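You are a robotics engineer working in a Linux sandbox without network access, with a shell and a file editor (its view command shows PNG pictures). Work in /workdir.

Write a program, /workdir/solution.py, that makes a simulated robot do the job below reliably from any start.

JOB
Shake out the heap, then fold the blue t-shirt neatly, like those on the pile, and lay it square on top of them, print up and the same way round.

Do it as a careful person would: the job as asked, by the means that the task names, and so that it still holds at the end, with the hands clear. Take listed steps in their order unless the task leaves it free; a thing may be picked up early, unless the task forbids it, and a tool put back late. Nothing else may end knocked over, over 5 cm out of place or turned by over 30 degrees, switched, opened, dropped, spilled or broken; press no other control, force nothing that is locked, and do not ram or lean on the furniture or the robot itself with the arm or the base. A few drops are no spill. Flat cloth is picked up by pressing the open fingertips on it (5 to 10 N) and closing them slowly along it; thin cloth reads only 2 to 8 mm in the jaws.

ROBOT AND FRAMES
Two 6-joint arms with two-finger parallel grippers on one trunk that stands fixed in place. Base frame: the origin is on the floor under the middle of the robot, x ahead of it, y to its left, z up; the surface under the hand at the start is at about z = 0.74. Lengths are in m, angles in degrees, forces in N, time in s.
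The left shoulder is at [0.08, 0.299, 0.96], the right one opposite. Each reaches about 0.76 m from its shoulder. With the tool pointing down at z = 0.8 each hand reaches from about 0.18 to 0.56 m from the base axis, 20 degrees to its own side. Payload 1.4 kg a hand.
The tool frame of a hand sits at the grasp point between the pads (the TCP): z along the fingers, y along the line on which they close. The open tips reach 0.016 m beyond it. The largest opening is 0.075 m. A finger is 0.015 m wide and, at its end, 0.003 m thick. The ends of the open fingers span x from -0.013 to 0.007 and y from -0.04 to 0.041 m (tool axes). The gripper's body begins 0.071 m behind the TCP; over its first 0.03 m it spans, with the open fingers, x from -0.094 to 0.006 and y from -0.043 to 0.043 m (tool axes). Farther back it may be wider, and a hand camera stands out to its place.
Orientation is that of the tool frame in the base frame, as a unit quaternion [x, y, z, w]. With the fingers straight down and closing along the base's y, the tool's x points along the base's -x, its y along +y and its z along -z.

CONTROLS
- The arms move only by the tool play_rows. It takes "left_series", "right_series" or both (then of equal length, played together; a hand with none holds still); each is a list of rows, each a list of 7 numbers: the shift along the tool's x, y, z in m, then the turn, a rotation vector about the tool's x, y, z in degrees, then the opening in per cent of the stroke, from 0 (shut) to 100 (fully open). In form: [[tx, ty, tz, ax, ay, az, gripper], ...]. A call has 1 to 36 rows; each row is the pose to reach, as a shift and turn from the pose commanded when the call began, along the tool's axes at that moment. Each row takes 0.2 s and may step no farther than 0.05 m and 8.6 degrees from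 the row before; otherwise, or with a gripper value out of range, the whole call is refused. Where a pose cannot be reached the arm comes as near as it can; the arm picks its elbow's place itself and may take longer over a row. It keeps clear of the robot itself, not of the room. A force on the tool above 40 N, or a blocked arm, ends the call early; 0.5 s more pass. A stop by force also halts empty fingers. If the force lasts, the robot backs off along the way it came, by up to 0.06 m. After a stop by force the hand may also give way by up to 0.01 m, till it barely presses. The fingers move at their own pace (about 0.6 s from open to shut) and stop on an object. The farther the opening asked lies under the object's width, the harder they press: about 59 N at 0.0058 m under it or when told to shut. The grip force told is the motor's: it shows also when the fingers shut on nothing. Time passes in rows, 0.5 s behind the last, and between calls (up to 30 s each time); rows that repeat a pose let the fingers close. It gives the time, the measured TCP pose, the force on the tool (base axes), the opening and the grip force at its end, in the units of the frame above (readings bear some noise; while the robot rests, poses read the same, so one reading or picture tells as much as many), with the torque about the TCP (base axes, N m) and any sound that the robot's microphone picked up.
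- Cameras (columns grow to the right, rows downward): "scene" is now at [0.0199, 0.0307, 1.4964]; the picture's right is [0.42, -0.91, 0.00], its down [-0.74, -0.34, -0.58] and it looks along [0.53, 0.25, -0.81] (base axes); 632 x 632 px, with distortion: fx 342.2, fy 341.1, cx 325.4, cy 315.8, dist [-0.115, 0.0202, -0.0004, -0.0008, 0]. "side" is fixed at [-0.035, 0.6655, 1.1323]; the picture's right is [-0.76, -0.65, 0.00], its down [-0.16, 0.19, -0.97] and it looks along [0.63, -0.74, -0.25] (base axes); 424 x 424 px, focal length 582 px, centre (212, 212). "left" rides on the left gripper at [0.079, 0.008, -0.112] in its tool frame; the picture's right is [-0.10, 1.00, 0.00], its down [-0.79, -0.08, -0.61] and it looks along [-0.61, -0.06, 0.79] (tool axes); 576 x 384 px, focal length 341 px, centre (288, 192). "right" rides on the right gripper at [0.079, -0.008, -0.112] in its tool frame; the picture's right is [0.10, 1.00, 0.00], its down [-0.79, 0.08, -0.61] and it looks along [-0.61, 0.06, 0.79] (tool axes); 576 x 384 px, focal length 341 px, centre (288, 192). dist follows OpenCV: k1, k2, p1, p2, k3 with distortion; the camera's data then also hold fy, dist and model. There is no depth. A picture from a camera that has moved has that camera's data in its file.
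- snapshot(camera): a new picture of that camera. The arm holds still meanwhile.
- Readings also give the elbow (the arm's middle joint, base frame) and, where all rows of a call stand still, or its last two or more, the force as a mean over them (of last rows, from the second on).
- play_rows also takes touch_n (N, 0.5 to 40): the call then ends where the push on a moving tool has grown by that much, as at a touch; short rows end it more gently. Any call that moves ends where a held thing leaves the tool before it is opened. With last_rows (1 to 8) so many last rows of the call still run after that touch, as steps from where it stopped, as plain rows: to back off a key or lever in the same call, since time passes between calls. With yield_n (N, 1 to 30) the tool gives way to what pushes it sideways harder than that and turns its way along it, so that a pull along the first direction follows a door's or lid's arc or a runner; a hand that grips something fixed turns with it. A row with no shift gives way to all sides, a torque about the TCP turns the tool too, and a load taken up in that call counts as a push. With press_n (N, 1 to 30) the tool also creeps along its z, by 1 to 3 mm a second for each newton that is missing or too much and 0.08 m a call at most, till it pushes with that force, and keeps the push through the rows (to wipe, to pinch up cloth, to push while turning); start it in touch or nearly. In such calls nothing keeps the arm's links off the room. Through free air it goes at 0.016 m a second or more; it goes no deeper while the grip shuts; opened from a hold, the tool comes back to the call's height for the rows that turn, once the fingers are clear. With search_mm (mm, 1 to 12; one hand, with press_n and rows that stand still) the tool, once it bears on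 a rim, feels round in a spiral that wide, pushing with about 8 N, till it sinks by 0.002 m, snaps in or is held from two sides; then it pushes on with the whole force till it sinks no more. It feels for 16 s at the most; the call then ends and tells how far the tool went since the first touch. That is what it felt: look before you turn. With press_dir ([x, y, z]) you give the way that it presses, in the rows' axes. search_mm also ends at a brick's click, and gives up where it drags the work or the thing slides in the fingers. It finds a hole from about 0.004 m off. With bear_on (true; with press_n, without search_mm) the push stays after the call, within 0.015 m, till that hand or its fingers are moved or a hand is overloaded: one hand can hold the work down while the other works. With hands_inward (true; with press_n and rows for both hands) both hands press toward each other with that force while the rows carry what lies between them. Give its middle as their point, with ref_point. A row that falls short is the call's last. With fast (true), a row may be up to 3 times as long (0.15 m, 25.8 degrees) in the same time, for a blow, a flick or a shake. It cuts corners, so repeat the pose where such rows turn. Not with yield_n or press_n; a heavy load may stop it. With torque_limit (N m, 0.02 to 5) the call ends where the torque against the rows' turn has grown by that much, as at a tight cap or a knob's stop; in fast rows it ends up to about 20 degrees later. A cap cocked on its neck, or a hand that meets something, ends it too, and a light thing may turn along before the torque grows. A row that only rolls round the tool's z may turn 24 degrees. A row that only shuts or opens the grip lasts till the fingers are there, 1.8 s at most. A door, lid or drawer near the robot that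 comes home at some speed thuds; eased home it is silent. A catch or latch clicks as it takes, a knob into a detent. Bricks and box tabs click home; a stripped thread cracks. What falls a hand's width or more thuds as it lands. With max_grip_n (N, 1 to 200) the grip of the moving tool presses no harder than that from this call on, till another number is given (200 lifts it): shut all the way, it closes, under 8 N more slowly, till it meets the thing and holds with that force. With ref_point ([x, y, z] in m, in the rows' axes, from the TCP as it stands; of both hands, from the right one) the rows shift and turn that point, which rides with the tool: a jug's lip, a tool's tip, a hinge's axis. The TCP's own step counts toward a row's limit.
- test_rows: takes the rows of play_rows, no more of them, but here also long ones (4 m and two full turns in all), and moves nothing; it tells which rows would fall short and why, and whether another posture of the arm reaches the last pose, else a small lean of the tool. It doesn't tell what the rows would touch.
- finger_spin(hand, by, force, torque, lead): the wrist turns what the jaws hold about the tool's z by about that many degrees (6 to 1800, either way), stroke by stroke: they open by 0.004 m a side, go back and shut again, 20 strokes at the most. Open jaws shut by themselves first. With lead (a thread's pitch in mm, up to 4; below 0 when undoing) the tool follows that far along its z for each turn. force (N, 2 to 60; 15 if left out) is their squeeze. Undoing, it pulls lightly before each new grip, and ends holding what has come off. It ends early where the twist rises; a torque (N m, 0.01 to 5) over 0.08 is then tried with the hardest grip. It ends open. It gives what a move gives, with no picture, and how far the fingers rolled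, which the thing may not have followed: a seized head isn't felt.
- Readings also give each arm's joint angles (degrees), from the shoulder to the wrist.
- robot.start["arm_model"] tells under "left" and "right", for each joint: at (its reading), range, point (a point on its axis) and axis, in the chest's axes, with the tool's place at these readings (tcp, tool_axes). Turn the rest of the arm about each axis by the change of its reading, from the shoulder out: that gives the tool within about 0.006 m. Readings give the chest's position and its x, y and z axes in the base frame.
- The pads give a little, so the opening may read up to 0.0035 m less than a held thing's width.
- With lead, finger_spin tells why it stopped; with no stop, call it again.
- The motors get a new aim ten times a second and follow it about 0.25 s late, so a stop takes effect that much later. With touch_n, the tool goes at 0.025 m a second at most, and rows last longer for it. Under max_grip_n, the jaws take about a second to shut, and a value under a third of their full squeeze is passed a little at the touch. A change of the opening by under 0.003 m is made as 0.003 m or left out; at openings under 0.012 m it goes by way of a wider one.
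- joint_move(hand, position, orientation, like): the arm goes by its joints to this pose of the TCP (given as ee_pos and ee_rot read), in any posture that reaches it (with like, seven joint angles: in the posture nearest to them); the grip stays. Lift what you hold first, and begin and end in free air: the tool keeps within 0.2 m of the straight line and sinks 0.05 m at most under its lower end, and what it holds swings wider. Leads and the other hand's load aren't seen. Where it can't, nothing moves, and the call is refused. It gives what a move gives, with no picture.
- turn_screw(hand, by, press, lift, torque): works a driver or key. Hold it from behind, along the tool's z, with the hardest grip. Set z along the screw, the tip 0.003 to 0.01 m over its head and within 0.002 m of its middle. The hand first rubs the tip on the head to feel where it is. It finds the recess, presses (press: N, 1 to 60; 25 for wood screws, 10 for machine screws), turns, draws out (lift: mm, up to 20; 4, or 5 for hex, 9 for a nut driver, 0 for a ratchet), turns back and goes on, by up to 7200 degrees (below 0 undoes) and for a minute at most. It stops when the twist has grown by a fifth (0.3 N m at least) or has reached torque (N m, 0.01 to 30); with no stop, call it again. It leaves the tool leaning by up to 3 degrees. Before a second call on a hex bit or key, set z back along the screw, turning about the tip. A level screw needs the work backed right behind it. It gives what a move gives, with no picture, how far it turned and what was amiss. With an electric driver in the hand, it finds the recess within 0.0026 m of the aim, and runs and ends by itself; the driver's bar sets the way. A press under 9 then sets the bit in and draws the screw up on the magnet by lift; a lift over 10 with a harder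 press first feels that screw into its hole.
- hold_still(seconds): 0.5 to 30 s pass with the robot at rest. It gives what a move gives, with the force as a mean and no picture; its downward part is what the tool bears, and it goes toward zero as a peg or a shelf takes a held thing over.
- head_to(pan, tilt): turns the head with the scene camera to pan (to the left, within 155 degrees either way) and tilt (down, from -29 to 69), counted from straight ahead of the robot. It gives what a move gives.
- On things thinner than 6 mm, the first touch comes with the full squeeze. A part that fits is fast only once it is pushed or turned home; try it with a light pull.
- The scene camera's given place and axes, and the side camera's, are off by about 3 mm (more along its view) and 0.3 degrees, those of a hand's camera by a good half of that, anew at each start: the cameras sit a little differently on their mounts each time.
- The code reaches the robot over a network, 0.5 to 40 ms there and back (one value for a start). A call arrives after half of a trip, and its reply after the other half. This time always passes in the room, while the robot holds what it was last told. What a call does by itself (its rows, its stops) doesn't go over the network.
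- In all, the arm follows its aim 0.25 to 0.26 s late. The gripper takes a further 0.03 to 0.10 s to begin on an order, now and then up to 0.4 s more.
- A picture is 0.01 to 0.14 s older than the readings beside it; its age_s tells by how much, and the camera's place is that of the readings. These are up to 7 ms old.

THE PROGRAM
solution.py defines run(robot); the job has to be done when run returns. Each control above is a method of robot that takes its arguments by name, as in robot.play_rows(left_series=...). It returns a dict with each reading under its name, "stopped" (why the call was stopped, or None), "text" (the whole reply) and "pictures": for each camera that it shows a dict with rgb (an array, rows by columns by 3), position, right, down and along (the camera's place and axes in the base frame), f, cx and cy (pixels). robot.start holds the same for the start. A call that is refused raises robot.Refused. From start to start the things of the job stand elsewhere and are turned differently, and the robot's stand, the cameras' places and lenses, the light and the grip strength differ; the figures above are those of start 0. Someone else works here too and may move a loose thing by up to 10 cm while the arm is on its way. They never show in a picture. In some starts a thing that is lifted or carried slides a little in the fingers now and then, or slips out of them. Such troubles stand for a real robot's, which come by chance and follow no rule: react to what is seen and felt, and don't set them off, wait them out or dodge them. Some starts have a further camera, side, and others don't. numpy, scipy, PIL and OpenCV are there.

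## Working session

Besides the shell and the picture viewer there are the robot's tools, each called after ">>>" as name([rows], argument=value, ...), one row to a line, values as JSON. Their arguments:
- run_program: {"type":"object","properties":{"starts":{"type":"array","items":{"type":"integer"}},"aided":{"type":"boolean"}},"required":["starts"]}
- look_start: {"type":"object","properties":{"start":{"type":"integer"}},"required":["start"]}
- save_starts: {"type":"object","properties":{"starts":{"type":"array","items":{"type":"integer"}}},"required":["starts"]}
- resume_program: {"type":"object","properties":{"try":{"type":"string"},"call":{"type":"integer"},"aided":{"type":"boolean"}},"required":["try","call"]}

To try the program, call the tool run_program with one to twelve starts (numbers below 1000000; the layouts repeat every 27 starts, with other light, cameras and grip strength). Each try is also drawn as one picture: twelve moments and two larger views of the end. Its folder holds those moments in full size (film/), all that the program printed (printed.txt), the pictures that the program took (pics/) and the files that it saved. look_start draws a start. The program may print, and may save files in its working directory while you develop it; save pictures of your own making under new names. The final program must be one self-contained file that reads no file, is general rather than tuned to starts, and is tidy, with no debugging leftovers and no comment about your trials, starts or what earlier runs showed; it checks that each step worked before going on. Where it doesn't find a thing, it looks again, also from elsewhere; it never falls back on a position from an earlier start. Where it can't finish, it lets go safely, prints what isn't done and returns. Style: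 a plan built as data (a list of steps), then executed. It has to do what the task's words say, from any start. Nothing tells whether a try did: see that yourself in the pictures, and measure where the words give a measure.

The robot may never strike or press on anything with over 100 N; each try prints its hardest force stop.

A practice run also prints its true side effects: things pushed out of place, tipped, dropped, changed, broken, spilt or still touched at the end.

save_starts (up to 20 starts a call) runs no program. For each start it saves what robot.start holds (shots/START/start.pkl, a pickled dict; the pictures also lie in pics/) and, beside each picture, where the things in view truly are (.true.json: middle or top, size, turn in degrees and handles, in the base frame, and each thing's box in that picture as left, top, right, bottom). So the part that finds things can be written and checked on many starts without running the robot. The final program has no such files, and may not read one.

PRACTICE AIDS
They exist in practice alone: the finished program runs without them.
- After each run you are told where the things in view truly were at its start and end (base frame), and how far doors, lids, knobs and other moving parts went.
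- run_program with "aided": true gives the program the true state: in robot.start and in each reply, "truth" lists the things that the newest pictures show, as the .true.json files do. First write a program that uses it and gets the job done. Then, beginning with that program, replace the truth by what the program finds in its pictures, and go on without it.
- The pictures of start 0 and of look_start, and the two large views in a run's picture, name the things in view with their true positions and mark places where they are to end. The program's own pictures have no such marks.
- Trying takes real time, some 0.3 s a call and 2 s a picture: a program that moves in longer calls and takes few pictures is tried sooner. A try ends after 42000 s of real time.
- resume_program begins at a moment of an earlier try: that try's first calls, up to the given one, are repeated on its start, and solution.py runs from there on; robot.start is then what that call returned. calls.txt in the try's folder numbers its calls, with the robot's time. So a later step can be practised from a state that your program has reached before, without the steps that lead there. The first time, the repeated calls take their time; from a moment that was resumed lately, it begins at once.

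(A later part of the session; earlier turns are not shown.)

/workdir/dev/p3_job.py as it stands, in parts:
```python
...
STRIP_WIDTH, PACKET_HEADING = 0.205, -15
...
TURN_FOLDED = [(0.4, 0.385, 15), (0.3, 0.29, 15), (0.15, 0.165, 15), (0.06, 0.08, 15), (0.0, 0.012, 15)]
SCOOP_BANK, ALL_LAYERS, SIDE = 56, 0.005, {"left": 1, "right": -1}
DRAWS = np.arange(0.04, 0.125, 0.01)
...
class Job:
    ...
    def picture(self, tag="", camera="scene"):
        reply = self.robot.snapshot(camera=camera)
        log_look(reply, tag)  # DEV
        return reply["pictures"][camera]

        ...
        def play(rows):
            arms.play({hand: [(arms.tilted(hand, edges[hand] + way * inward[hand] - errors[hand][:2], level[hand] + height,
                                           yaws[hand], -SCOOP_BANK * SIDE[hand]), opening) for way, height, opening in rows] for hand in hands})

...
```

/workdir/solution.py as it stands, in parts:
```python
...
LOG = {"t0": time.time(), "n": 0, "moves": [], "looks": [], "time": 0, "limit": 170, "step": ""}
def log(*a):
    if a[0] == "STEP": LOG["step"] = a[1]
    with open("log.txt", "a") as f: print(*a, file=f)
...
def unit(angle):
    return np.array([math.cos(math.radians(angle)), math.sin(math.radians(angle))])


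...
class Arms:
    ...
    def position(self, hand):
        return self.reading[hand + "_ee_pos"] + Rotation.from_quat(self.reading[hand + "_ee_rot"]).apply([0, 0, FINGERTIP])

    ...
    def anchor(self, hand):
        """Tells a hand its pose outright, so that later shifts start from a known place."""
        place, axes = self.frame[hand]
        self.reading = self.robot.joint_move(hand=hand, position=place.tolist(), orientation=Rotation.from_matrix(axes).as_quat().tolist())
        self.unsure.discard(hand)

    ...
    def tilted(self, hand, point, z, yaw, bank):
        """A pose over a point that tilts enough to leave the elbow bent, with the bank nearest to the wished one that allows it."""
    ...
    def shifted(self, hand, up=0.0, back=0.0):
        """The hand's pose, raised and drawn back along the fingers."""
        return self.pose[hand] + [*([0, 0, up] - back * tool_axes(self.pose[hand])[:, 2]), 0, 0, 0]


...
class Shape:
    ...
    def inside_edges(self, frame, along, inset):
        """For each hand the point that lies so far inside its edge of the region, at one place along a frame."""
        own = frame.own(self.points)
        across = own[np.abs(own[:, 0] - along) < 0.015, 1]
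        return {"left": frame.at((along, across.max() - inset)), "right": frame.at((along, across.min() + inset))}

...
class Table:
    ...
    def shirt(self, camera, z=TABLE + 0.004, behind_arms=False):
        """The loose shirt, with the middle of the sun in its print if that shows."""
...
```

```bash
cd /workdir && sed -n 420,570p dev/p3_job.py; cat dev/d_log.py dev/d_resume.py dev/d_tail.py
```

```text
        goal = self.strip.moved(self.strip.own(body.origin)[0] / 2, max(0, 0.225 - self.strip.at(own[0])[0]))
        self.carry([{hand: at_height(arms.pose[hand], TABLE + 0.014) for hand in HANDS}, stage(goal, own, 0.018, -10)], speed=0.15)
        far_edge = [body.own(shirt.inside_edges(body, along, 0.002)["left"])[1] for along in (0.1, 0.41)]
        misfit, body = shirt.template(body, (-1, -0.08)).follow(self.table.shirt(self.picture("drawn"), TABLE + 0.006, True), goal)
        first = np.array([body.own((arms.position(hand) + errors[hand])[:2]) for hand in HANDS])
        last = first * [1, -1] + np.outer(np.subtract(far_edge, STRIP_WIDTH), [0, 2]) + [[0.012, -0.006], [0.0, -0.012]]
        log("  drawn misfit %.4f" % misfit, body.origin, body.angle, first, last)  # DEV
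        self.carry([stage(body, (first + last) / 2 + cos * (first - last) / 2, 0.016 + sin * (0.006 + 0.3 * (last - first)[:, 1]), 12 * cos - 22)
                    for cos, sin in map(unit, range(30, 181, 30))], speed=0.15)
        self.catch_up()
        self.check_hold(HANDS)
        self.picture("draped")  # DEV
        self.brush_off(body.angle + 90)

    def fold_in_half(self):
        """Takes the shoulders, draws the strip taut by them and lays them on the corners of the hem."""
        arms, shirt = self.arms, self.clear_view("strip", TABLE + 0.008)
        middle, angle, size = shirt.box(self.strip.angle)
        strip, draw = Placing(middle, angle), 0.05 * unit(angle + 180)
        top, bottom = np.percentile(strip.own(shirt.outline)[:, 0], [5, 95])
        shoulders = {hand: shirt.inside_top(strip, strip.own(point)[1], 0.016) for hand, point in shirt.inside_edges(strip, top + 0.04, 0.022).items()}
        log("  strip", middle, angle, size, top, bottom, shoulders)  # DEV
        leans = {"left": (angle + 65, 25), "right": (angle + 100, 15)}
        last_errors = self.sight(self.grips(shirt.inside_edges(strip, bottom - 0.115, 0.03), leans))
        errors = self.pinch_exactly(shoulders, {"left": (angle + 65, 8), "right": (angle + 122, 35)})
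        first = {hand: arms.pose[hand] + [*draw, 0, 0, 0, 0] for hand in HANDS}
        self.carry([{hand: at_height(poses[hand], TABLE + 0.022 - errors[hand][2]) for hand in HANDS} for poses in (arms.pose, first)], speed=0.15)
        misfit, drawn = shirt.template(strip, (-0.05, -1)).follow(self.table.shirt(self.picture("drawn"), TABLE + 0.008, True), strip.moved(-0.05, 0))
        hem = drawn.moved(bottom, strip.own(sum(shirt.inside_edges(strip, bottom - 0.05, 0).values()) / 2)[1])
        held = {hand: (arms.position(hand) + errors[hand])[:2] for hand in HANDS}
        log("  hem misfit %.4f" % misfit, hem.origin, hem.angle, [hem.own(held[hand]) for hand in HANDS], [strip.own(shoulders[hand]) for hand in HANDS])  # DEV
        landing = {hand: hem.at((top - strip.own(shoulders[hand])[0] - 0.03, (hem.own(held[hand]) + strip.own(shoulders[hand]))[1] / 2 - 0.003))
                   for hand in HANDS}
        last = {hand: np.array([*landing[hand] - last_errors[hand][:2], 0, *leans[hand], bank]) for hand, bank in zip(HANDS, (0, 30))}
        self.carry([{hand: at_height(first[hand] + share * (last[hand] - first[hand]), TABLE + height - last_errors[hand][2]) for hand in HANDS}
                    for share, height in ((0.1, 0.1), (0.3, 0.16), (0.5, 0.17), (0.7, 0.135), (0.9, 0.07), (1, 0.022))], speed=0.2)
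        self.catch_up()
        self.check_hold(HANDS)
        self.picture("draped")  # DEV
        self.brush_off(hem.angle)

    def packet(self, near_angle):
        """Where the folded shirt lies, and its size."""
        middle, angle, size = self.clear_view("packet", TABLE + 0.012).box(near_angle)
        log("  packet", middle, angle, size)  # DEV
        return Placing(middle, angle), size

    def turn_packet(self):
        """Draws the folded shirt round by a corner of its fold till the collar points away."""
        arms, (packet, size) = self.arms, self.packet(self.strip.angle)
        self.scoop({"left": packet.at((-size[0] / 2, size[1] / 2 - 0.035))}, {"left": packet.angle + 90}, 0.028)
        start, pivot = arms.pose["left"], packet.at((-0.02, -0.115))
        self.carry([{"left": arms.tilted("left", to_base(pivot, turn, start[:2] - pivot), TABLE + 0.02, start[3] + turn, 0.55 * turn - SCOOP_BANK)}
                    for turn in np.linspace(0, PACKET_HEADING - packet.angle, 5)], speed=0.15)
        self.picture("draped")  # DEV
        self.slip_out(["left"])

    def lay_on_pile(self):
        """Lifts the folded shirt by its sides, next to the collar, and draws it onto the pile."""
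        def stage(centre, towards, z):
            points = {hand: to_base(centre, towards, held[hand] - [along, 0]) for hand in HANDS}
            errors = {hand: self.expected_error(hand, points[hand]) for hand in HANDS}
            return {hand: arms.tilted(hand, points[hand] - errors[hand][:2], z - errors[hand][2], towards, -SCOOP_BANK * SIDE[hand]) for hand in HANDS}

        arms, (packet, size) = self.arms, self.packet(PACKET_HEADING)
        along, angle = size[0] / 2 - 0.045, packet.angle
        errors = self.scoop(self.shirt.inside_edges(packet, along, 0), {hand: angle for hand in HANDS}, 0.036)
        held = {hand: packet.own((arms.position(hand) + errors[hand])[:2]) for hand in HANDS}
        log("  held", held, along)  # DEV
        (pile, collar), hang, start = self.table.pile, size[0] / 2 + along, packet.at((along, 0))
        end = to_base(pile, collar, (along - 0.003, 0))
        before, high = end - (hang + 0.02) * unit(collar), PILE_TOP + hang + 0.035
        self.carry([{hand: arms.shifted(hand, up=0.05) for hand in HANDS}, stage(start - 0.06 * unit(angle), angle, TABLE + 0.15),
                    stage(start - 0.12 * unit(angle), angle, high)], speed=0.2)
        self.picture("hanging")  # DEV
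        self.side_look("hanging")  # DEV
        start -= 0.12 * unit(angle)
        self.carry([stage(start + share * (before - start), angle + share * (collar - angle), high) for share in (0.33, 0.67, 1)], speed=0.2)
        self.check_hold(HANDS)
        self.picture("hanging")  # DEV
        self.side_look("hanging")  # DEV
        self.carry([stage(before + u * (end - before), collar, PILE_TOP + 0.018 + (hang - 0.01) * (1 - u**1.4))
                    for u in np.linspace(0, 1, 7)], speed=0.18)
        self.catch_up()
        self.picture("placed held")  # DEV
        for hand in HANDS: self.picture("placed held", hand)  # DEV
        self.slip_out(HANDS)
        self.park()
        self.picture("final")  # DEV
        self.side_look("final")  # DEV

    def side_look(self, tag):  # DEV
        try: log_look(self.robot.snapshot(camera="side"), tag)  # DEV
        except self.robot.Refused: pass  # DEV

    def let_go(self):
        """Lowers whatever is held onto the table, opens the hands and takes them clear."""
        arms = self.arms
        for _ in range(4):
            try:
                empty = [hand for hand in HANDS if arms.opening[hand] < 10 and not arms.holds(hand)]
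                if empty:
                    arms.play({hand: [(None, 50)] for hand in empty})
                holding = [hand for hand in HANDS if arms.holds(hand)]
                if self.spreading and any(arms.pose[hand][2] > 0.82 for hand in holding):
                    self.carry([{hand: facing(hand, self.spreading.at((0.4 if hand == "left" else 0.12, 0.1)), 0.78) for hand in holding}], speed=0.3)
                if holding:
                    self.release(holding)
                    self.hem_toward = None
                return self.park()
            except (Trouble, self.robot.Refused):
                continue


# Each step: what it does, how, and which step to go back to if it fails.
PLAN = [
    ("find the table and the pile", Job.survey, 0),
    ("shake out the heap", Job.shake_out, 1),
    ("spread the shirt", Job.spread, 2),
    ("lay it flat", Job.lay_flat, 2),
    ("fold its far side in", Job.fold_far_side, 2),
    ("fold its near side in", Job.fold_near_side, 2),
    ("fold it in half", Job.fold_in_half, 2),
    ("turn it round", Job.turn_packet, 2),
    ("lay it on the pile", Job.lay_on_pile, 2),
]
ROUNDS, SETBACKS = 8, 6


def run(robot):
    robot = Counting(robot)  # DEV
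    job, step, setbacks = Job(robot), 0, 0
    while step < len(PLAN):
        name, action, back_to = PLAN[step]
        log("STEP", name, "t", job.arms.reading["time"])  # DEV
        try:
            action(job)
            step += 1
            if step == 1 and robot.start["time"] > 0: step = resume(job)  # DEV
        except (Trouble, robot.Refused) as trouble:
            log("TROUBLE", trouble)  # DEV
            job.let_go()
            setbacks += 1
            if setbacks > SETBACKS or step > 3:
                print(f"Not done: {name} ({trouble}).")
                return
            step = back_to
import time, pickle, json, traceback
np.set_printoptions(precision=3, suppress=True, linewidth=200, legacy="1.25")
LOG = {"t0": time.time(), "n": 0, "moves": [], "looks": [], "time": 0, "limit": 170, "step": ""}
def log(*a):
    if a[0] == "STEP": LOG["step"] = a[1]
    with open("log.txt", "a") as f: print(*a, file=f)
class TimeUp(Exception): pass
class Counting:
    def __init__(s, r): s._r = r; s.start = r.start; s.Refused = r.Refused
    def __getattr__(s, name):
        def f(**kw):
            early = LOG["step"].startswith(("shake", "spread"))
            if early and LOG["time"] > LOG["limit"] and name == "snapshot": raise TimeUp()
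            o = getattr(s._r, name)(**kw); LOG["n"] += 1; LOG["last"] = o; LOG["time"] = o.get("time", LOG["time"])
            if name == "joint_move": log("  #%d joint_move" % LOG["n"], o["time"])
            return o
        return f
def log_move(arms, paths, chunk):
    r = arms.reading
    s = f"  #{LOG['n']} t={r['time']} real={time.time()-LOG['t0']:.0f} rows={len(chunk)}" + (f" STOP={r['stopped']}" if r['stopped'] else "")
    gap = min(arm_gaps(row.get('left', arms.pose['left'])[None, :6], row.get('right', arms.pose['right'])[None, :6])[0, 0] for row in chunk)
    if gap < 0.06: s += f" gap={gap:.3f}"
    for h in paths:
        s += f"\n      {h[0]} {arms.pose[h][:3]} y{arms.pose[h][3]:.0f} t{arms.pose[h][4]:.0f} b{arms.pose[h][5]:.0f} err={((arms.position(h)-arms.pose[h][:3])*1000).round().astype(int)} F={np.round(r[h+'_wrist_force']).astype(int)} w={arms.width(h)*1000:.1f}"
    extra = [l for l in r['text'].split('\n') if not l.startswith(('left_', 'right_', 'time', 'chest', 'head', 'left joints allow', 'right joints allow'))]
    if extra: s += f"\n      TEXT {extra}"
    log(s)
    LOG["moves"].append(dict(n=LOG['n'], rows=chunk, r={k: v for k, v in r.items() if k not in ('pictures', 'arm_model')}))
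    pickle.dump(LOG["moves"], open("moves.pkl", "wb"))
def log_look(reply, tag=""):
    t = [t for t in reply.get("truth", []) if t["name"] == "blue t-shirt"]
    log(f"  #{LOG['n']} LOOK {tag}", *([{k: v for k, v in t[0].items() if k not in ("name", "corners")}] if t else []))
    LOG["looks"].append(dict(n=LOG['n'], tag=tag, truth=reply.get("truth"), r={k: v for k, v in reply.items() if k not in ('pictures', 'text', 'arm_model', 'truth')}))
    pickle.dump(LOG["looks"], open("looks.pkl", "wb"))




def resume(job):
    LOG["limit"] = job.arms.reading["time"] + 60
    job.hem_toward = job.flat.angle
    job.lies_flat(1)
    area, sun = job.shirt.area, job.shirt.sun
    if area < 0.07: return 8 if heading(job.shirt.points.mean(axis=0) - sun) > -45 else 7
    return 6 if area < 0.115 else 5 if sun is None else 4


_run = run
def run(robot):
    try: _run(robot)
    except TimeUp: log("TIME UP")
    except Exception: log(traceback.format_exc()); print("CRASH")
    log("END", LOG["time"])
```

```bash
cd /workdir && cat dev/p2_see.py
```

```text
# ---------------------------------------------------------------- seeing

CELL, CORNER, CELLS = 0.002, np.array([0.1, -0.7]), (500, 750)
GRID = CORNER + CELL * np.stack(np.indices(CELLS), axis=-1)


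def project(camera, points):
    """Pixel columns and rows of points in the base frame."""
    ray = np.asarray(points, float) - camera["position"]
    depth = np.maximum(ray @ camera["along"], 1e-3)
    x, y = ray @ camera["right"] / depth, ray @ camera["down"] / depth
    k1, k2, p1, p2, k3 = camera.get("dist", np.zeros(5))
    r2 = np.minimum(x * x + y * y, 4.0)
    scale = 1 + r2 * (k1 + r2 * (k2 + r2 * k3))
    x, y = x * scale + 2 * p1 * x * y + p2 * (r2 + 2 * x * x), y * scale + p1 * (r2 + 2 * y * y) + 2 * p2 * x * y
    return np.stack([camera["f"] * x + camera["cx"], camera.get("fy", camera["f"]) * y + camera["cy"]], axis=-1)


def sample(camera, points):
    pixels = project(camera, points).astype(np.float32)
    picture = cv2.GaussianBlur(np.ascontiguousarray(camera["rgb"]).astype(np.float32), (0, 0), 0.6)
    return cv2.remap(picture, pixels[..., 0], pixels[..., 1], cv2.INTER_LINEAR)


def white_balance(camera):
    """Gains that give the green table top its standard colour."""
    colours = sample(camera, np.dstack([GRID, np.full(CELLS, TABLE)])[100:340:4, 250:600:4]).reshape(-1, 3)
    greens = colours[(colours[:, 1] > colours[:, 0]) & (colours[:, 1] > 1.05 * colours[:, 2])]
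    return np.array([120.0, 148.0, 118.0]) / np.median(greens, axis=0) if len(greens) > 200 else np.ones(3)


def colours_in(picture, darkest=35):
    """Masks of blue cloth, yellow print, white and green table top."""
    r, g, b = np.moveaxis(picture, -1, 0)
    return {"blue": (b > 1.04 * g) & (b > 1.28 * r) & (b > 22),
            "yellow": (r > 1.5 * b) & (g > 1.45 * b) & (r > 0.82 * g) & (r > 80),
            "white": (g < 1.1 * r) & (np.minimum(np.minimum(r, g), b) > 105),
            "green": (g > 1.1 * r) & (g > 1.06 * b) & (g > darkest)}


def colours_at(camera, points):
    return colours_in(sample(camera, points) * white_balance(camera))


def from_above(camera, z):
    return colours_at(camera, np.dstack([GRID, np.full(CELLS, z)]))


def disc(radius):
    size = 2 * round(radius / CELL) + 1
    return cv2.getStructuringElement(cv2.MORPH_ELLIPSE, (size, size))


def morph(mask, operation, radius):
    return cv2.morphologyEx(mask.astype(np.uint8), operation, disc(radius)) > 0


def area(mask):
    return mask.sum() * CELL**2


def patches(mask, least=0.002):
    """The connected parts of a mask with at least this area, largest first, their holes filled."""
    labels, count = ndimage.label(mask)
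    sizes = np.bincount(labels.ravel(), minlength=count + 1)[1:] * CELL**2
    return [ndimage.binary_fill_holes(labels == k + 1) for k in np.argsort(-sizes) if sizes[k] >= least]


def hull(mask):
    filled = np.zeros(CELLS, np.uint8)
    cv2.fillConvexPoly(filled, cv2.convexHull(cv2.findNonZero(mask.astype(np.uint8))), 1)
    return filled > 0


class Shape:
    """A region of the table as seen from above."""

    def __init__(self, mask):
        self.mask, self.points, self.area = mask, GRID[mask], area(mask)
        inside, outside = (cv2.distanceTransform(m.astype(np.uint8), cv2.DIST_L2, 5) for m in (mask, ~mask))
        self.field = CELL * np.where(mask, inside - 0.5, 0.5 - outside)
        contours = cv2.findContours(mask.astype(np.uint8), cv2.RETR_EXTERNAL, cv2.CHAIN_APPROX_NONE)[0]
        self.outline = CORNER + CELL * max(contours, key=len)[:, 0, ::-1]  # has the region on its left

    def depth(self, points):
        """How far inside the region points lie; below zero outside."""
        cells = (np.asarray(points) - CORNER) / CELL
        return ndimage.map_coordinates(self.field, cells.reshape(-1, 2).T, order=1, mode="nearest").reshape(cells.shape[:-1])

    def tip_at(self, point, radius=0.042):
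        """A place to pinch, just inside the outline at a point."""
        return self.points[np.linalg.norm(self.points - point, axis=1) < radius].mean(axis=0)

    def tip_near(self, point):
        return self.tip_at(self.outline[np.argmin(np.linalg.norm(self.outline - point, axis=1))])

    def tip_toward(self, angle):
        return self.tip_at(self.points[np.argmax(self.points @ unit(angle))])

    def far_cuff(self, angle):
        """A cuff at the far end toward a heading, known by the armpit's notch beside it, or None.

        Returns its corner, and 1 if the shoulder goes on to the left from there, else -1.
        """
        cover = cv2.filter2D(self.mask.astype(np.float32), -1, disc(0.032) / disc(0.032).sum())
        bulge = 0.52 - cover[tuple(np.round((self.outline - CORNER) / CELL).astype(int).T)]
        short = (self.outline @ unit(angle)).max() - self.outline @ unit(angle)
        found = []
        for k in np.flatnonzero((bulge == ndimage.maximum_filter1d(bulge, 25, mode="wrap")) & (bulge > 0.07) & (short < 0.04)):
            near = (k + np.arange(-90, 91)) % len(bulge)
            apart = np.linalg.norm(self.outline[near] - self.outline[k], axis=1)
            notch = (0.01 - bulge[near]).clip(0, 0.16) * (short[near] < 0.17) * np.exp(-((apart - 0.11) / 0.05) ** 2)
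            found.append((min(bulge[k], 0.2) * notch.max(), k, 1 if np.argmax(notch) < 90 else -1))
        score, k, side = max(found, default=(0, 0, 0))
        log("  cuff score %.4f" % score, self.outline[k], side)  # DEV
        return (self.outline[k], side) if score > 0.009 else None

    def collar_heading(self, sun, near_angle):
        """The heading from the middle of the print to the dip between the collar's two peaks."""
        turns, reaches = np.arange(-45, 46), np.arange(0.12, 0.22, 0.001)
        rays = sun + reaches[:, None, None] * np.array([unit(near_angle + turn) for turn in turns])
        reach = (self.depth(rays) / CELL + 0.5).clip(0, 1).sum(axis=0) * 0.001
        pattern = np.interp(np.abs(np.arange(-27, 28)), [0, 10, 18, 22, 27], [0.157, 0.162, 0.183, 0.177, 0.176])
        bend = np.vander(np.linspace(-1, 1, len(pattern)), 3)
        pattern -= bend @ np.linalg.lstsq(bend, pattern, rcond=None)[0]
        match = np.correlate(reach, pattern) / (pattern @ pattern) - (turns[27:-27] / 30) ** 2
        log("  collar match %.2f turn %d" % (match.max(), turns[27:-27][np.argmax(match)]))  # DEV
        return near_angle + turns[27:-27][np.argmax(match)]

    def inside_edges(self, frame, along, inset):
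        """For each hand the point that lies so far inside its edge of the region, at one place along a frame."""
        own = frame.own(self.points)
        across = own[np.abs(own[:, 0] - along) < 0.015, 1]
        return {"left": frame.at((along, across.max() - inset)), "right": frame.at((along, across.min() + inset))}

    def inside_top(self, frame, out, inset):
        """The point that lies so far inside the region's upper end, at one place across a frame."""
        own = frame.own(self.points)
        return frame.at((own[np.abs(own[:, 1] - out) < 0.004, 0].min() + inset, out))

    def template(self, frame, least):
        """The part of the outline that lies beyond a point of a frame, along both its axes."""
        own = frame.own(self.outline[::10])
        return Template(*[pair for pair in zip(own, own[1:]) if np.all(pair[0] > least)])

    def box(self, near_angle):
        """Middle, heading and size of the rectangle that fits best, turned about like near_angle."""
        angles = near_angle + np.arange(-45, 45, 0.5)
        spans = [np.percentile(to_local(0, angle, self.outline), [4, 96], axis=0) for angle in angles]
        gaps = [np.abs(to_local(0, angle, self.outline)[:, None] - span).min(axis=(1, 2)).clip(max=0.01).mean()
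                for angle, span in zip(angles, spans)]
        best = int(np.argmin(gaps))
        return to_base(0, angles[best], spans[best].mean(axis=0)), angles[best], spans[best][1] - spans[best][0] + CELL


def cloth_in(colours, free):
    """Blue cloth together with its print."""
    large_white = morph(morph(colours["white"], cv2.MORPH_OPEN, 0.022), cv2.MORPH_DILATE, 0.02)
    ink = colours["yellow"] | (colours["white"] & free & ~large_white)
    return morph(colours["blue"] | (morph(colours["blue"] | ink, cv2.MORPH_CLOSE, 0.008) & morph(ink, cv2.MORPH_DILATE, 0.008)),
                 cv2.MORPH_OPEN, 0.003)


def slack_between(camera, left, right):
    """By how much the cloth that hangs between two points is longer than their span."""
    drop = np.arange(-0.05, 0.35, 0.003)
    colours = colours_at(camera, (left + right) / 2 - drop[:, None, None] * [0, 0, 1])
    span, sag = distance(left, right), drop[np.argmax(colours["blue"] | colours["yellow"])]
    return math.hypot(span, 2 * max(sag, 0)) - span


def reading_error(camera, tip, marks, expected):
    """Shift and turn from where fingertips are read to where they truly lie, judged by the borders of the cloth in their own camera.

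    marks gives for each colour that borders on the blue its shape on the table and its height.
    """
    def grown(mask, pixels):
        return cv2.dilate(cv2.morphologyEx(mask.astype(np.uint8), cv2.MORPH_OPEN, np.ones((7, 7))), np.ones((2 * pixels + 1,) * 2)) > 0

    def on_cloth(colour, error):
        turn = Rotation.from_rotvec(error[3:])
        eye, turned = tip + error[:3] + turn.apply(camera["position"] - tip), turn.apply(rays[colour])
        return (eye + turned * (marks[colour][1] - eye[2]) / np.minimum(turned[:, 2:], -0.05))[:, :2]

    def misfits(error, slack):
        gaps = np.concatenate([marks[colour][0].depth(on_cloth(colour, error)) / (slack - 0.002 / rays[colour][:, 2]) for colour in rays])
        return np.append(np.sign(gaps) * np.sqrt(np.log1p(gaps**2) * 60 / max(len(gaps), 150)), (error - expected) / usual)

    colours = colours_in(cv2.GaussianBlur(camera["rgb"].astype(np.float32), (0, 0), 1.2) * white_balance(camera), darkest=60)
    colours["white"] &= ~grown(colours["yellow"], 14)
    error, usual, rays = expected, np.array([0.009, 0.009, 0.008, 0.03, 0.03, 0.03]), {}
    for colour in marks:
        rows, columns = (a[::3] for a in np.nonzero(grown(colours[colour], 1) & ~grown(colours[colour], 0) & grown(colours["blue"], 10)))
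        seen = camera["along"] + (np.outer(columns - camera["cx"], camera["right"]) + np.outer(rows - camera["cy"], camera["down"])) / camera["f"]
        rays[colour] = seen / np.linalg.norm(seen, axis=1, keepdims=True)
        places = on_cloth(colour, error)
        rays[colour] = rays[colour][(np.linalg.norm(places - tip[:2], axis=1) < 0.27) & (rays[colour][:, 2] < -0.2)
                                    & (np.abs(marks[colour][0].depth(places)) < 0.05)]
    for slack in (0.008, 0.0):
        error = least_squares(misfits, error, x_scale=usual, args=(slack,), max_nfev=25).x
    log("  located", (error[:3] * 1000).round(), np.degrees(error[3:]).round(1), "cost %.0f" % (misfits(error, 0) ** 2).sum(), [len(r) for r in rays.values()])  # DEV
    reading_error.seen = {colour: on_cloth(colour, error) for colour in rays}  # DEV
    return error.clip(-3.5 * usual, 3.5 * usual)


class Table:
    """The table top, the pile on it and the free room beside the pile."""

    def __init__(self, camera):
        colours = from_above(camera, TABLE)
        greens = patches(morph(colours["green"], cv2.MORPH_OPEN, 0.004), 0.1)
        if not greens:
            raise Trouble("the table is not in sight")
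        self.top = hull(greens[0])
        self.top_depth = Shape(self.top).depth
        self.pile = self.find_pile(camera)
        taken = morph(self.top & colours["white"], cv2.MORPH_OPEN, 0.003)
        cloth = morph(cloth_in(colours, False) & self.top, cv2.MORPH_DILATE, 0.006)
        open_top = morph((colours["green"] | cloth) & self.top & ~taken, cv2.MORPH_OPEN, 0.004)
        self.board = np.all(np.abs(to_local(*self.pile, GRID) + [0.008, 0]) < BOARD / 2 + 0.004, axis=-1)
        behind_pile = np.all(np.abs(to_local(*self.pile, GRID)) < BOARD / 2 + 0.07, axis=-1) & ~colours["green"]
        self.taken = self.board | (behind_pile & hull(self.pile_seen(cloth)))
        self.free = Shape(patches(open_top | self.taken, 0.1)[0] & ~self.taken)

    def pile_seen(self, cloth):
        return min(patches(cloth, 0.015), key=lambda patch: np.linalg.norm(GRID[patch].mean(axis=0) - self.pile[0]))

    def find_pile(self, camera):
        """Middle and collar heading of the stack of blue cloth that has a white board round it."""
        colours, found = from_above(camera, PILE_TOP - 0.021), []
        for patch in patches(cloth_in(colours, False) & morph(self.top, cv2.MORPH_DILATE, 0.03), 0.03):
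            rim = morph(patch, cv2.MORPH_DILATE, 0.02) & ~patch
            sun = colours["yellow"] & patch
            if colours["white"][rim].mean() > 0.2 and area(sun) > 0.002:
                shape = Shape(patch)
                middle, angle, size = shape.box(heading(shape.points.mean(axis=0) - GRID[sun].mean(axis=0)))
                if np.all(np.abs(size - FOLDED) < 0.04):
                    found.append((middle + 0.002 * unit(angle), angle))
        if not found:
            raise Trouble("the pile is not in sight")
        return found[0]

    def shirt(self, camera, z=TABLE + 0.004, behind_arms=False):
        """The loose shirt, with the middle of the sun in its print if that shows."""
        colours = from_above(camera, z)
        room = morph(self.top, cv2.MORPH_DILATE, 0.03) & ~morph(self.taken, cv2.MORPH_DILATE, 0.004)
        parts = patches(cloth_in(colours, self.free.field > 0.012) & room, 0.002 if behind_arms else 0.008)
        parts = [part for part in parts if self.top[part].mean() > 0.5]
        if not parts:
            raise Trouble("the shirt is not in sight")
        shirt = Shape(np.any(parts, axis=0) if behind_arms else parts[0])
        sun = morph(colours["yellow"] & shirt.mask, cv2.MORPH_CLOSE, 0.008)
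        shirt.sun, shirt.sun_area = GRID[sun].mean(axis=0) if area(sun) > 0.001 else None, area(sun)
        letters = morph(colours["white"] & (shirt.field > 0.01) & ~morph(sun, cv2.MORPH_DILATE, 0.008), cv2.MORPH_OPEN, 0.003)
        shirt.marks = {colour: (Shape(mask), z) for colour, mask in (("green", shirt.mask), ("yellow", sun), ("white", letters)) if mask.any()}
        return shirt


class Template:
    """Stretches of outline that have the cloth on their left."""

    def __init__(self, *stretches):
        points, normals = [], []
        for a, b in np.array([pair for corners in stretches for pair in zip(corners, corners[1:])]):
            count = max(2, round(np.linalg.norm(b - a) / 0.012))
            points += [a + (b - a) * (k + 0.5) / count for k in range(count)]
            normals += [unit(heading(b - a) + 90)] * count
        self.points, self.inward = np.array(points), np.array(normals)

    def misfit(self, shape, placings):
        """The mean gap, each at most 0.015 m, between outline and template for rows of (x, y, angle)."""
        turn, gap = np.radians(placings[:, 2:]), 0.0
        for offset in (-0.006, 0.006):
            x, y = (self.points + offset * self.inward).T
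            placed = np.stack([x * np.cos(turn) - y * np.sin(turn), x * np.sin(turn) + y * np.cos(turn)], axis=-1)
            gap = gap + np.abs(shape.depth(placings[:, None, :2] + placed) - offset) / 2
        return np.minimum(gap, 0.015).mean(axis=1)

    def fit(self, shape, near_angle):
        """Misfit and placing of the best match that is turned about like near_angle."""
        return self.search(shape, GRID[::6, ::6][shape.field[::6, ::6] > 0.02], near_angle + np.arange(-36, 37, 6.0))

    def follow(self, shape, guess):
        """Misfit and placing of the best match close to a guess."""
        middles = guess.at(self.points.mean(axis=0)) + 0.008 * (np.array(list(np.ndindex(11, 11))) - 5)
        return self.search(shape, middles, guess.angle + np.arange(-9, 10, 3.0))

    def search(self, shape, middles, angles):
        def placings(places, turns):
            return np.vstack([np.column_stack([places - to_base(0, turn, pivot), np.full(len(places), turn)]) for turn in turns])

        pivot, found = self.points.mean(axis=0), []
        trials = placings(middles, angles)
        for best in trials[np.argsort(self.misfit(shape, trials))[:4]]:
            for size in (1.0, 1.0, 0.5, 0.5, 0.25, 0.25, 0.12):
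                trials = placings(to_base(best[:2], best[2], pivot) + 0.005 * size * (np.array(list(np.ndindex(3, 3))) - 1),
                                  best[2] + 2.5 * size * np.array([-1, 0, 1]))
                scores = self.misfit(shape, trials)
                best = trials[np.argmin(scores)]
            found.append((float(scores.min()), Placing(best[:2], best[2])))
        return min(found, key=lambda match: match[0])


class Placing:
    """Where the shirt's own coordinates (down from the collar, out to one side) lie on the table."""

    def __init__(self, origin, angle, side=1):
        self.origin, self.angle, self.side = np.array(origin), float(angle), float(side)

    def at(self, points):
        return to_base(self.origin, self.angle, np.asarray(points) * [1, self.side])

    def own(self, points):
        return to_local(self.origin, self.angle, points) * [1, self.side]

    def moved(self, down, out):
        return Placing(self.at((down, out)), self.angle, self.side)


BACK_NECK, COLLAR, SEAM = (0.02, 0.0), (0.0, 0.057), (0.04, 0.152)
CUFF_TOP, CUFF_LOW, ARMPIT, HEM = (0.125, 0.262), (0.21, 0.2), (0.195, 0.17), (0.47, 0.17)
LENGTH, HALF_WIDTH = HEM
BODY = Template([(0.3, -HALF_WIDTH), (LENGTH, -HALF_WIDTH), HEM, (0.3, HALF_WIDTH)])
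SUN = (0.175, 0.0)
NEAR_PART = Template([(0.027, 0.12), COLLAR, BACK_NECK, (0.0, -0.057), (0.036, -0.14)],
                     [(0.24, -HALF_WIDTH), (LENGTH, -HALF_WIDTH), (LENGTH, 0.08)])
CREASE = 0.1
ONE_SIDE = Template([(LENGTH, -0.08), (LENGTH, 0.08)], [(0.45, CREASE), (0.04, CREASE)], [COLLAR, BACK_NECK, (0.0, -0.057)])
```

```bash
cd /workdir && tail -n 45 runs/025_start0/log.txt | cut -c1-330; ls runs/025_start0 runs/025_start0/pics | head -80; cat dev/hands.py dev/keep.sh
```

```text
      l [0.301 0.249 0.82 ] y75 t4 b-20 err=[15 -1  2] F=[-1 -2  0] w=29.7
STEP lay it on the pile t 168.6
  #59 t=170.1 real=415 rows=5
      l [0.17  0.55  0.965] y60 t5 b0 err=[14  3 -1] F=[-2 -2 -1] w=35.6
  #60 LOOK packet {'centre': [0.426, 0.133, 0.753], 'top_z': 0.779, 'own_corners': [[0.574, 0.134, 0.757], [0.522, 0.051, 0.751], [0.366, 0.096, 0.757], [0.422, 0.101, 0.763]], 'lies_open': 0.29, 'neck': [0.535, 0.108, 0.746]}
  packet [0.445 0.129] -16.0 [0.252 0.222]
  #61 t=172.4 real=417 rows=7
      l [0.553 0.21  0.85 ] y-16 t24 b-55 err=[ 4  4 -4] F=[-11  -5   0] w=44.7
      r [0.497 0.014 0.85 ] y-16 t4 b55 err=[-7 -1 -9] F=[-6 -2  1] w=45.8
  #62 t=174.1 real=418 rows=6
      l [0.552 0.219 0.742] y-16 t24 b-55 err=[-1 -2 26] F=[-12  -2   8] w=44.4
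      r [0.493 0.02  0.749] y-16 t4 b55 err=[-4 -2 19] F=[-9 -7 10] w=45.5
  #63 LOOK pinched {'centre': [0.426, 0.133, 0.753], 'top_z': 0.779, 'own_corners': [[0.574, 0.134, 0.757], [0.522, 0.051, 0.751], [0.366, 0.096, 0.757], [0.422, 0.101, 0.763]], 'lies_open': 0.29, 'neck': [0.535, 0.108, 0.746]}
  #64 LOOK pinched {'centre': [0.426, 0.133, 0.753], 'top_z': 0.779, 'own_corners': [[0.574, 0.134, 0.757], [0.522, 0.051, 0.751], [0.366, 0.096, 0.757], [0.422, 0.101, 0.763]], 'lies_open': 0.29, 'neck': [0.535, 0.108, 0.746]}
  #65 t=175.7 real=426 rows=4
      l [0.541 0.18  0.764] y-16 t20 b-55 err=[ 0 -2  5] F=[-8 -2  2] w=44.7
      r [0.504 0.059 0.764] y-16 t4 b55 err=[ 0 -1  9] F=[-7 -5  3] w=45.8
  #66 LOOK pinched {'centre': [0.426, 0.134, 0.753], 'top_z': 0.782, 'own_corners': [[0.574, 0.133, 0.757], [0.524, 0.058, 0.755], [0.366, 0.096, 0.757], [0.422, 0.102, 0.763]], 'lies_open': 0.28, 'neck': [0.535, 0.109, 0.746]}
  #67 LOOK pinched {'centre': [0.426, 0.134, 0.753], 'top_z': 0.782, 'own_corners': [[0.574, 0.133, 0.757], [0.524, 0.058, 0.755], [0.366, 0.096, 0.757], [0.422, 0.102, 0.763]], 'lies_open': 0.28, 'neck': [0.535, 0.109, 0.746]}
  #68 t=178.3 real=456 rows=5
      l [0.539 0.173 0.74 ] y-16 t20 b-55 err=[ 5  2 16] F=[-7  0  4] w=4.6
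      r [0.506 0.066 0.74 ] y-16 t4 b55 err=[ 5  0 18] F=[-7 -4  5] w=4.6
  #69 LOOK pinched {'centre': [0.428, 0.134, 0.753], 'top_z': 0.778, 'own_corners': [[0.571, 0.131, 0.763], [0.524, 0.066, 0.746], [0.369, 0.097, 0.757], [0.424, 0.103, 0.764]], 'lies_open': 0.26, 'neck': [0.537, 0.109, 0.75]}
  #70 LOOK pinched {'centre': [0.428, 0.134, 0.753], 'top_z': 0.778, 'own_corners': [[0.571, 0.131, 0.763], [0.524, 0.066, 0.746], [0.369, 0.097, 0.757], [0.424, 0.103, 0.764]], 'lies_open': 0.26, 'neck': [0.537, 0.109, 0.75]}
  THIN ['left', 'right']
  #71 t=179.9 real=475 rows=5
      l [0.559 0.24  0.8  ] y-16 t20 b-49 err=[ -3  -6 -18] F=[-1 -1 -3] w=29.7
      r [ 0.487 -0.001  0.8  ] y-16 t4 b55 err=[  6   1 -10] F=[ 5  2 -4] w=29.7
  #72 t=181.4 real=480 rows=5
      l [0.552 0.219 0.742] y-16 t24 b-55 err=[ 5  6 25] F=[-12   1   8] w=44.4
      r [0.493 0.02  0.749] y-16 t4 b55 err=[-5 -4 18] F=[-9 -6 11] w=44.4
  #73 LOOK pinched {'centre': [0.424, 0.125, 0.753], 'top_z': 0.779, 'own_corners': [[0.569, 0.104, 0.757], [0.508, 0.034, 0.752], [0.36, 0.096, 0.757], [0.416, 0.094, 0.763]], 'lies_open': 0.29, 'neck': [0.529, 0.085, 0.746]}
  #74 LOOK pinched {'centre': [0.424, 0.125, 0.753], 'top_z': 0.779, 'own_corners': [[0.569, 0.104, 0.757], [0.508, 0.034, 0.752], [0.36, 0.096, 0.757], [0.416, 0.094, 0.763]], 'lies_open': 0.29, 'neck': [0.529, 0.085, 0.746]}
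  #75 t=182.8 real=487 rows=4 STOP=stopped in row 4 (left hand): the force on the tool passed its limit at 40 N (the readings are from after the stop); the commanded pose is now the measured one
      l [0.544 0.188 0.763] y-16 t20 b-55 err=[ 7 17  6] F=[-5 -2  1] w=44.7
      r [0.502 0.051 0.764] y-16 t4 b55 err=[ 1  4 10] F=[ 6  4 -2] w=44.4
      TEXT ['stops so far: 1, the hardest at 40 N', 'stopped in row 4 (left hand): the force on the tool passed its limit at 40 N (the readings are from after the stop); the commanded pose is now the measured one']
TROUBLE stopped in row 4 (left hand): the force on the tool passed its limit at 40 N (the readings are from after the stop); the commanded pose is now the measured one
  #76 t=185.1 real=499 rows=8
      l [0.17  0.55  0.965] y60 t5 b0 err=[ 4  0 -7] F=[-2 -5 -3] w=38.7
      r [ 0.17  -0.55   0.965] y-60 t5 b0 err=[ 5 -8  6] F=[-1  5 -4] w=38.5
      TEXT ['stops so far: 1, the hardest at 40 N']
  #77 joint_move 185.8
  #78 joint_move 186.6
END 186.6
runs/025_start0:
calls.txt
film
film.png
log.txt
looks.pkl
moves.pkl
pics
printed.txt
solution.py

runs/025_start0/pics:
066_scene.json
066_scene.png
070_scene.json
070_scene.png
071_scene.json
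071_scene.png
073_left.json
073_left.png
074_right.json
074_right.png
077_left.json
077_left.png
078_right.json
078_right.png
080_scene.json
080_scene.png
085_scene.json
085_scene.png
087_left.json
087_left.png
088_right.json
088_right.png
091_left.json
091_left.png
092_right.json
092_right.png
094_scene.json
094_scene.png
097_scene.json
097_scene.png
100_scene.json
100_scene.png
102_left.json
102_left.png
103_right.json
103_right.png
105_left.json
105_left.png
106_right.json
106_right.png
109_left.json
109_left.png
110_right.json
110_right.png
112_scene.json
112_scene.png
115_scene.json
115_scene.png
118_scene.json
118_scene.png
121_left.json
121_left.png
123_left.json
123_left.png
126_left.json
126_left.png
128_scene.json
128_scene.png
131_scene.json
131_scene.png
134_left.json
134_left.png
135_right.json
135_right.png
137_left.json
137_left.png
138_right.json
138_right.png
"""hands.py RUNDIR n n n: raw pictures by look number"""
exec(open('/workdir/dev/fin.py').read().split("if __name__")[0])
d='/workdir/runs/'+sys.argv[1]; ims=[]; W=int(os.environ.get('S',480)); H=W*2//3
for l,p in looks(d):
    if str(l['n']) in sys.argv[2:]:
        cam=load(p); im=cam['rgb']; t=[t for t in (l['truth'] or []) if t['name']=='blue t-shirt']
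        if 'scene' in p or 'side' in p: im=crop(cam,t[0]['centre'] if t else [0.45,0,0.76],0.22,W)[0][(W-H)//2:(W-H)//2+H]
        else: im=cv2.resize(im,(W,H),interpolation=cv2.INTER_AREA)
        im=np.clip(im*1.35,0,255).astype(np.uint8); cv2.putText(im,f"#{l['n']} {l['tag']} {p.split('_')[-1]}",(3,14),0,0.5,(255,255,0),1,cv2.LINE_AA); ims.append(im)
sheet(ims,int(os.environ.get('C',3)))
# keep.sh RUN : copies the pictures of a batch aside
for d in /workdir/runs/$1_start*; do n=$(basename $d); mkdir -p /workdir/keep/$n; cp -r $d/pics $d/looks.pkl $d/log.txt /workdir/keep/$n/; done
python3 - $1 <<'P'
import sys,shutil; sys.path.insert(0,'/workdir/dev')
from tops import *
os.makedirs('/workdir/keep/survey',exist_ok=True)
for d in rundirs(sys.argv[1]):
    st=int(d.split('start')[-1])%27
    for l,p in looks(d):
        if l['tag']=='survey':
            shutil.copy(p,f'/workdir/keep/survey/{st}.png'); shutil.copy(p[:-3]+'json',f'/workdir/keep/survey/{st}.json')
P
```

```bash
cd /workdir && S=560 C=3 python3 dev/hands.py 025_start0 60 63 64 66 67 69 70 73 74; cat dev/brief.sh; sh dev/brief.sh 025_start0 | tail -60 | cut -c1-200
```

```text
# brief.sh RUNDIR... : the log without moves and truth
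for d in "$@"; do echo "== $d"; grep -v "^      \|grips\|station\|^  #[0-9]* t=\|joint_move\|LOOK \(sight\|pinched\|survey\|draping\)" /workdir/runs/$d/log.txt | sed "s/'own_corners'://; s/'centre': \[[^]]*\], //; s/array//g; s/'lies_open'/o/; s/'top_z'/z/; s/\([0-9]\.[0-9][0-9][0-9][0-9]\)[0-9]*/\1/g" | tr -d "[]'()," | cut -c1-${W:-200}; done
== 025_start0
STEP find the table and the pile t 96.6
  pile  0.491 -0.309 4.3010
  #5 LOOK flat {z: 0.769  0.352 -0.163 0.742 0.633 -0.11 0.759 0.633 0.254 0.761 0.242 0.195 0.707 o: 0.85 neck: 0.482 0.3 0.742}
  flat misfit 0.0045 area 0.161 sun 0.0060 0.451 0.3   -85.0 0.173 0.013
STEP fold its far side in t 98.1
  collar match 0.77 turn -6
  located 3. 4. 3. -0.3  0.9 -1.8 cost 74 376 64 0
  located  -3. -17.  -7. -0.6  1.3 -2.6 cost 36 136 0 0
STEP fold its near side in t 113.9
  #17 LOOK one side {z: 0.769  0.651 -0.094 0.754 0.446 -0.128 0.744 0.283 0.229 0.741 0.469 0.259 0.751 o: 0.74 neck: 0.503 0.36 0.742}
  one side misfit 0.0030 0.505 0.366 -76.325  0.098 -0.233
  0.452 -0.155
  located 8. 2. 3.  0.2 -0.3 -1.  cost 16 163
  located  -5. -14.  -7. -0.8  1.5 -2.8 cost 16 200
  #25 LOOK drawn {z: 0.774  0.576 -0.128 0.757 0.391 -0.148 0.741 0.228 0.199 0.764 0.403 0.229 0.751 o: 0.73 neck: 0.44 0.332 0.742}
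  drawn misfit 0.0066 0.445 0.339 -78.05  0.103 -0.238
  0.457 -0.151  0.115  0.021
  0.457 -0.073
  #28 LOOK draped {z: 0.782  0.572 -0.128 0.757 0.457 -0.121 0.756 0.484 0.242 0.769 0.401 0.227 0.752 o: 0.52 neck: 0.435 0.332 0.742}
STEP fold it in half t 130.8
  #31 LOOK strip {z: 0.772  0.572 -0.128 0.757 0.475 -0.121 0.76 0.503 0.227 0.771 0.4 0.228 0.751 o: 0.53 neck: 0.435 0.332 0.742}
  strip 0.485 0.099 -78.5 0.479 0.21  -0.2373 0.2346 {left: 0.523 0.325 right: 0.368 0.298}
  located 4. 1. 0. 0.6 1.9 0.6 cost 19 275
  located   8. -15. -11. -1.2  4.2 -2.8 cost 9 276
  located  5.  1. -6.  0.9  0.9 -0.5 cost 22 190
  located  10. -16. -17. -3.7  1.6 -2.2 cost 7 127
  #42 LOOK drawn {z: 0.782  0.564 -0.08 0.757 0.468 -0.075 0.761 0.485 0.274 0.771 0.387 0.278 0.747 o: 0.53 neck: 0.424 0.38 0.75}
  hem misfit 0.0016  0.528 -0.085 -78.8 -0.453  0.071 -0.436 -0.099 -0.214  0.082 -0.218 -0.075
  #45 LOOK draped {z: 0.805  0.564 -0.089 0.757 0.466 -0.078 0.762 0.438 0.074 0.757 0.467 0.027 0.763 o: 0.28 neck: 0.518 -0.028 0.785}
STEP turn it round t 149.6
  #48 LOOK packet {z: 0.788  0.564 -0.09 0.757 0.468 -0.079 0.759 0.438 0.075 0.757 0.467 0.028 0.763 o: 0.28 neck: 0.52 -0.074 0.747}
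  packet 0.504 0.022 -82.5 0.241 0.232
  #57 LOOK draped {z: 0.783  0.575 0.131 0.757 0.522 0.049 0.752 0.367 0.095 0.757 0.423 0.099 0.763 o: 0.28 neck: 0.536 0.105 0.746}
STEP lay it on the pile t 168.6
  #60 LOOK packet {z: 0.779  0.574 0.134 0.757 0.522 0.051 0.751 0.366 0.096 0.757 0.422 0.101 0.763 o: 0.29 neck: 0.535 0.108 0.746}
  packet 0.445 0.129 -16.0 0.252 0.222
  THIN left right
TROUBLE stopped in row 4 left hand: the force on the tool passed its limit at 40 N the readings are from after the stop; the commanded pose is now the measured one
END 186.6
```

View /workdir/tmp/a.jpg

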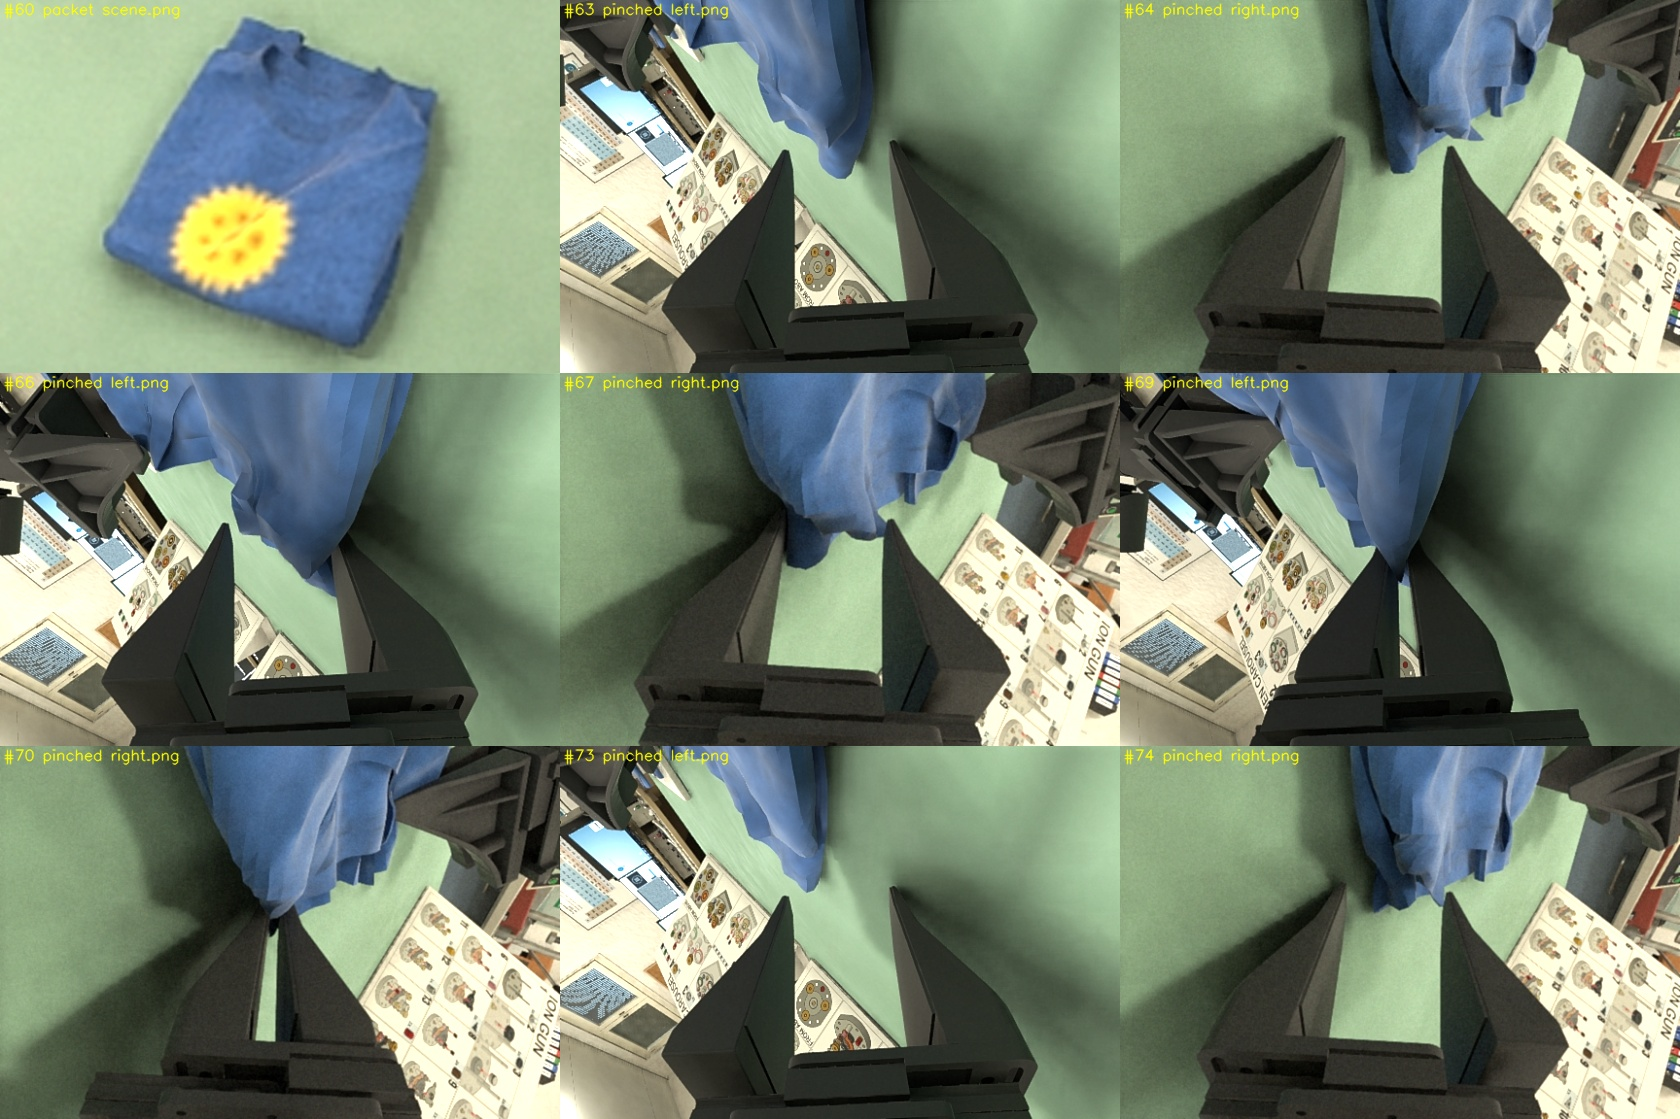

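```bash
cd /workdir && cat dev/buildx.sh && cat > dev/d_exp2.py <<'E'


def resume(job):
    LOG["limit"] = job.arms.reading["time"] + 200
    arms = job.arms
    packet, size = job.packet(PACKET_HEADING)
    edges = job.shirt.inside_edges(packet, size[0] / 2 - 0.045, -0.06)
    yaw = packet.angle
    for bank in (56, 63, 70, 77):
        def pose(hand, way, z):
            p = arms.tilted(hand, edges[hand] + way * unit(yaw - 90 * SIDE[hand]), z, yaw, -bank * SIDE[hand])
            return p
        for hand in ["left"]:
            try:
                arms.play({hand: [(pose(hand, -0.012, 0.85), 60)]}, speed=0.5)
                arms.play({hand: [(pose(hand, -0.012, z), 60) for z in (0.8, 0.78, 0.76, 0.748, 0.746)]})
                z0 = arms.position(hand)[2]
                log("BANK", bank, hand, "contact", z0, Rotation.from_quat(arms.reading[hand + "_ee_rot"]).as_euler("ZXY", degrees=True))
                job.picture("pinched", hand)
                arms.play({hand: [(pose(hand, w, z0 - 0.004), 60) for w in (0, 0.02, 0.04, 0.04)]})
                log("  slid", Rotation.from_quat(arms.reading[hand + "_ee_rot"]).as_euler("ZXY", degrees=True))
            except Trouble as t:
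                log("  TROUBLE", t)
            arms.play({hand: [(arms.shifted(hand, up=0.05, back=0.02), 60)]})
            if hand in arms.unsure: arms.anchor(hand)
    return 8
E
sed -i 's/^SCOOP_BANK, ALL_LAYERS, SIDE = 56, 0.005/SCOOP_BANK, ALL_LAYERS, SIDE = 65, 0.004/' dev/p3_job.py && sh dev/buildx.sh dev/d_exp2.py && tail -5 solution.py && grep -n "^ *1[01][0-9]" runs/024_start0/calls.txt | cut -c1-120
```

```text
cd /workdir/dev; cat p0_head.py d_log.py p1_arm.py p2_see.py p3_job.py $1 d_tail.py > ../solution.pycat: dev/d_exp2.py: No such file or directory
```

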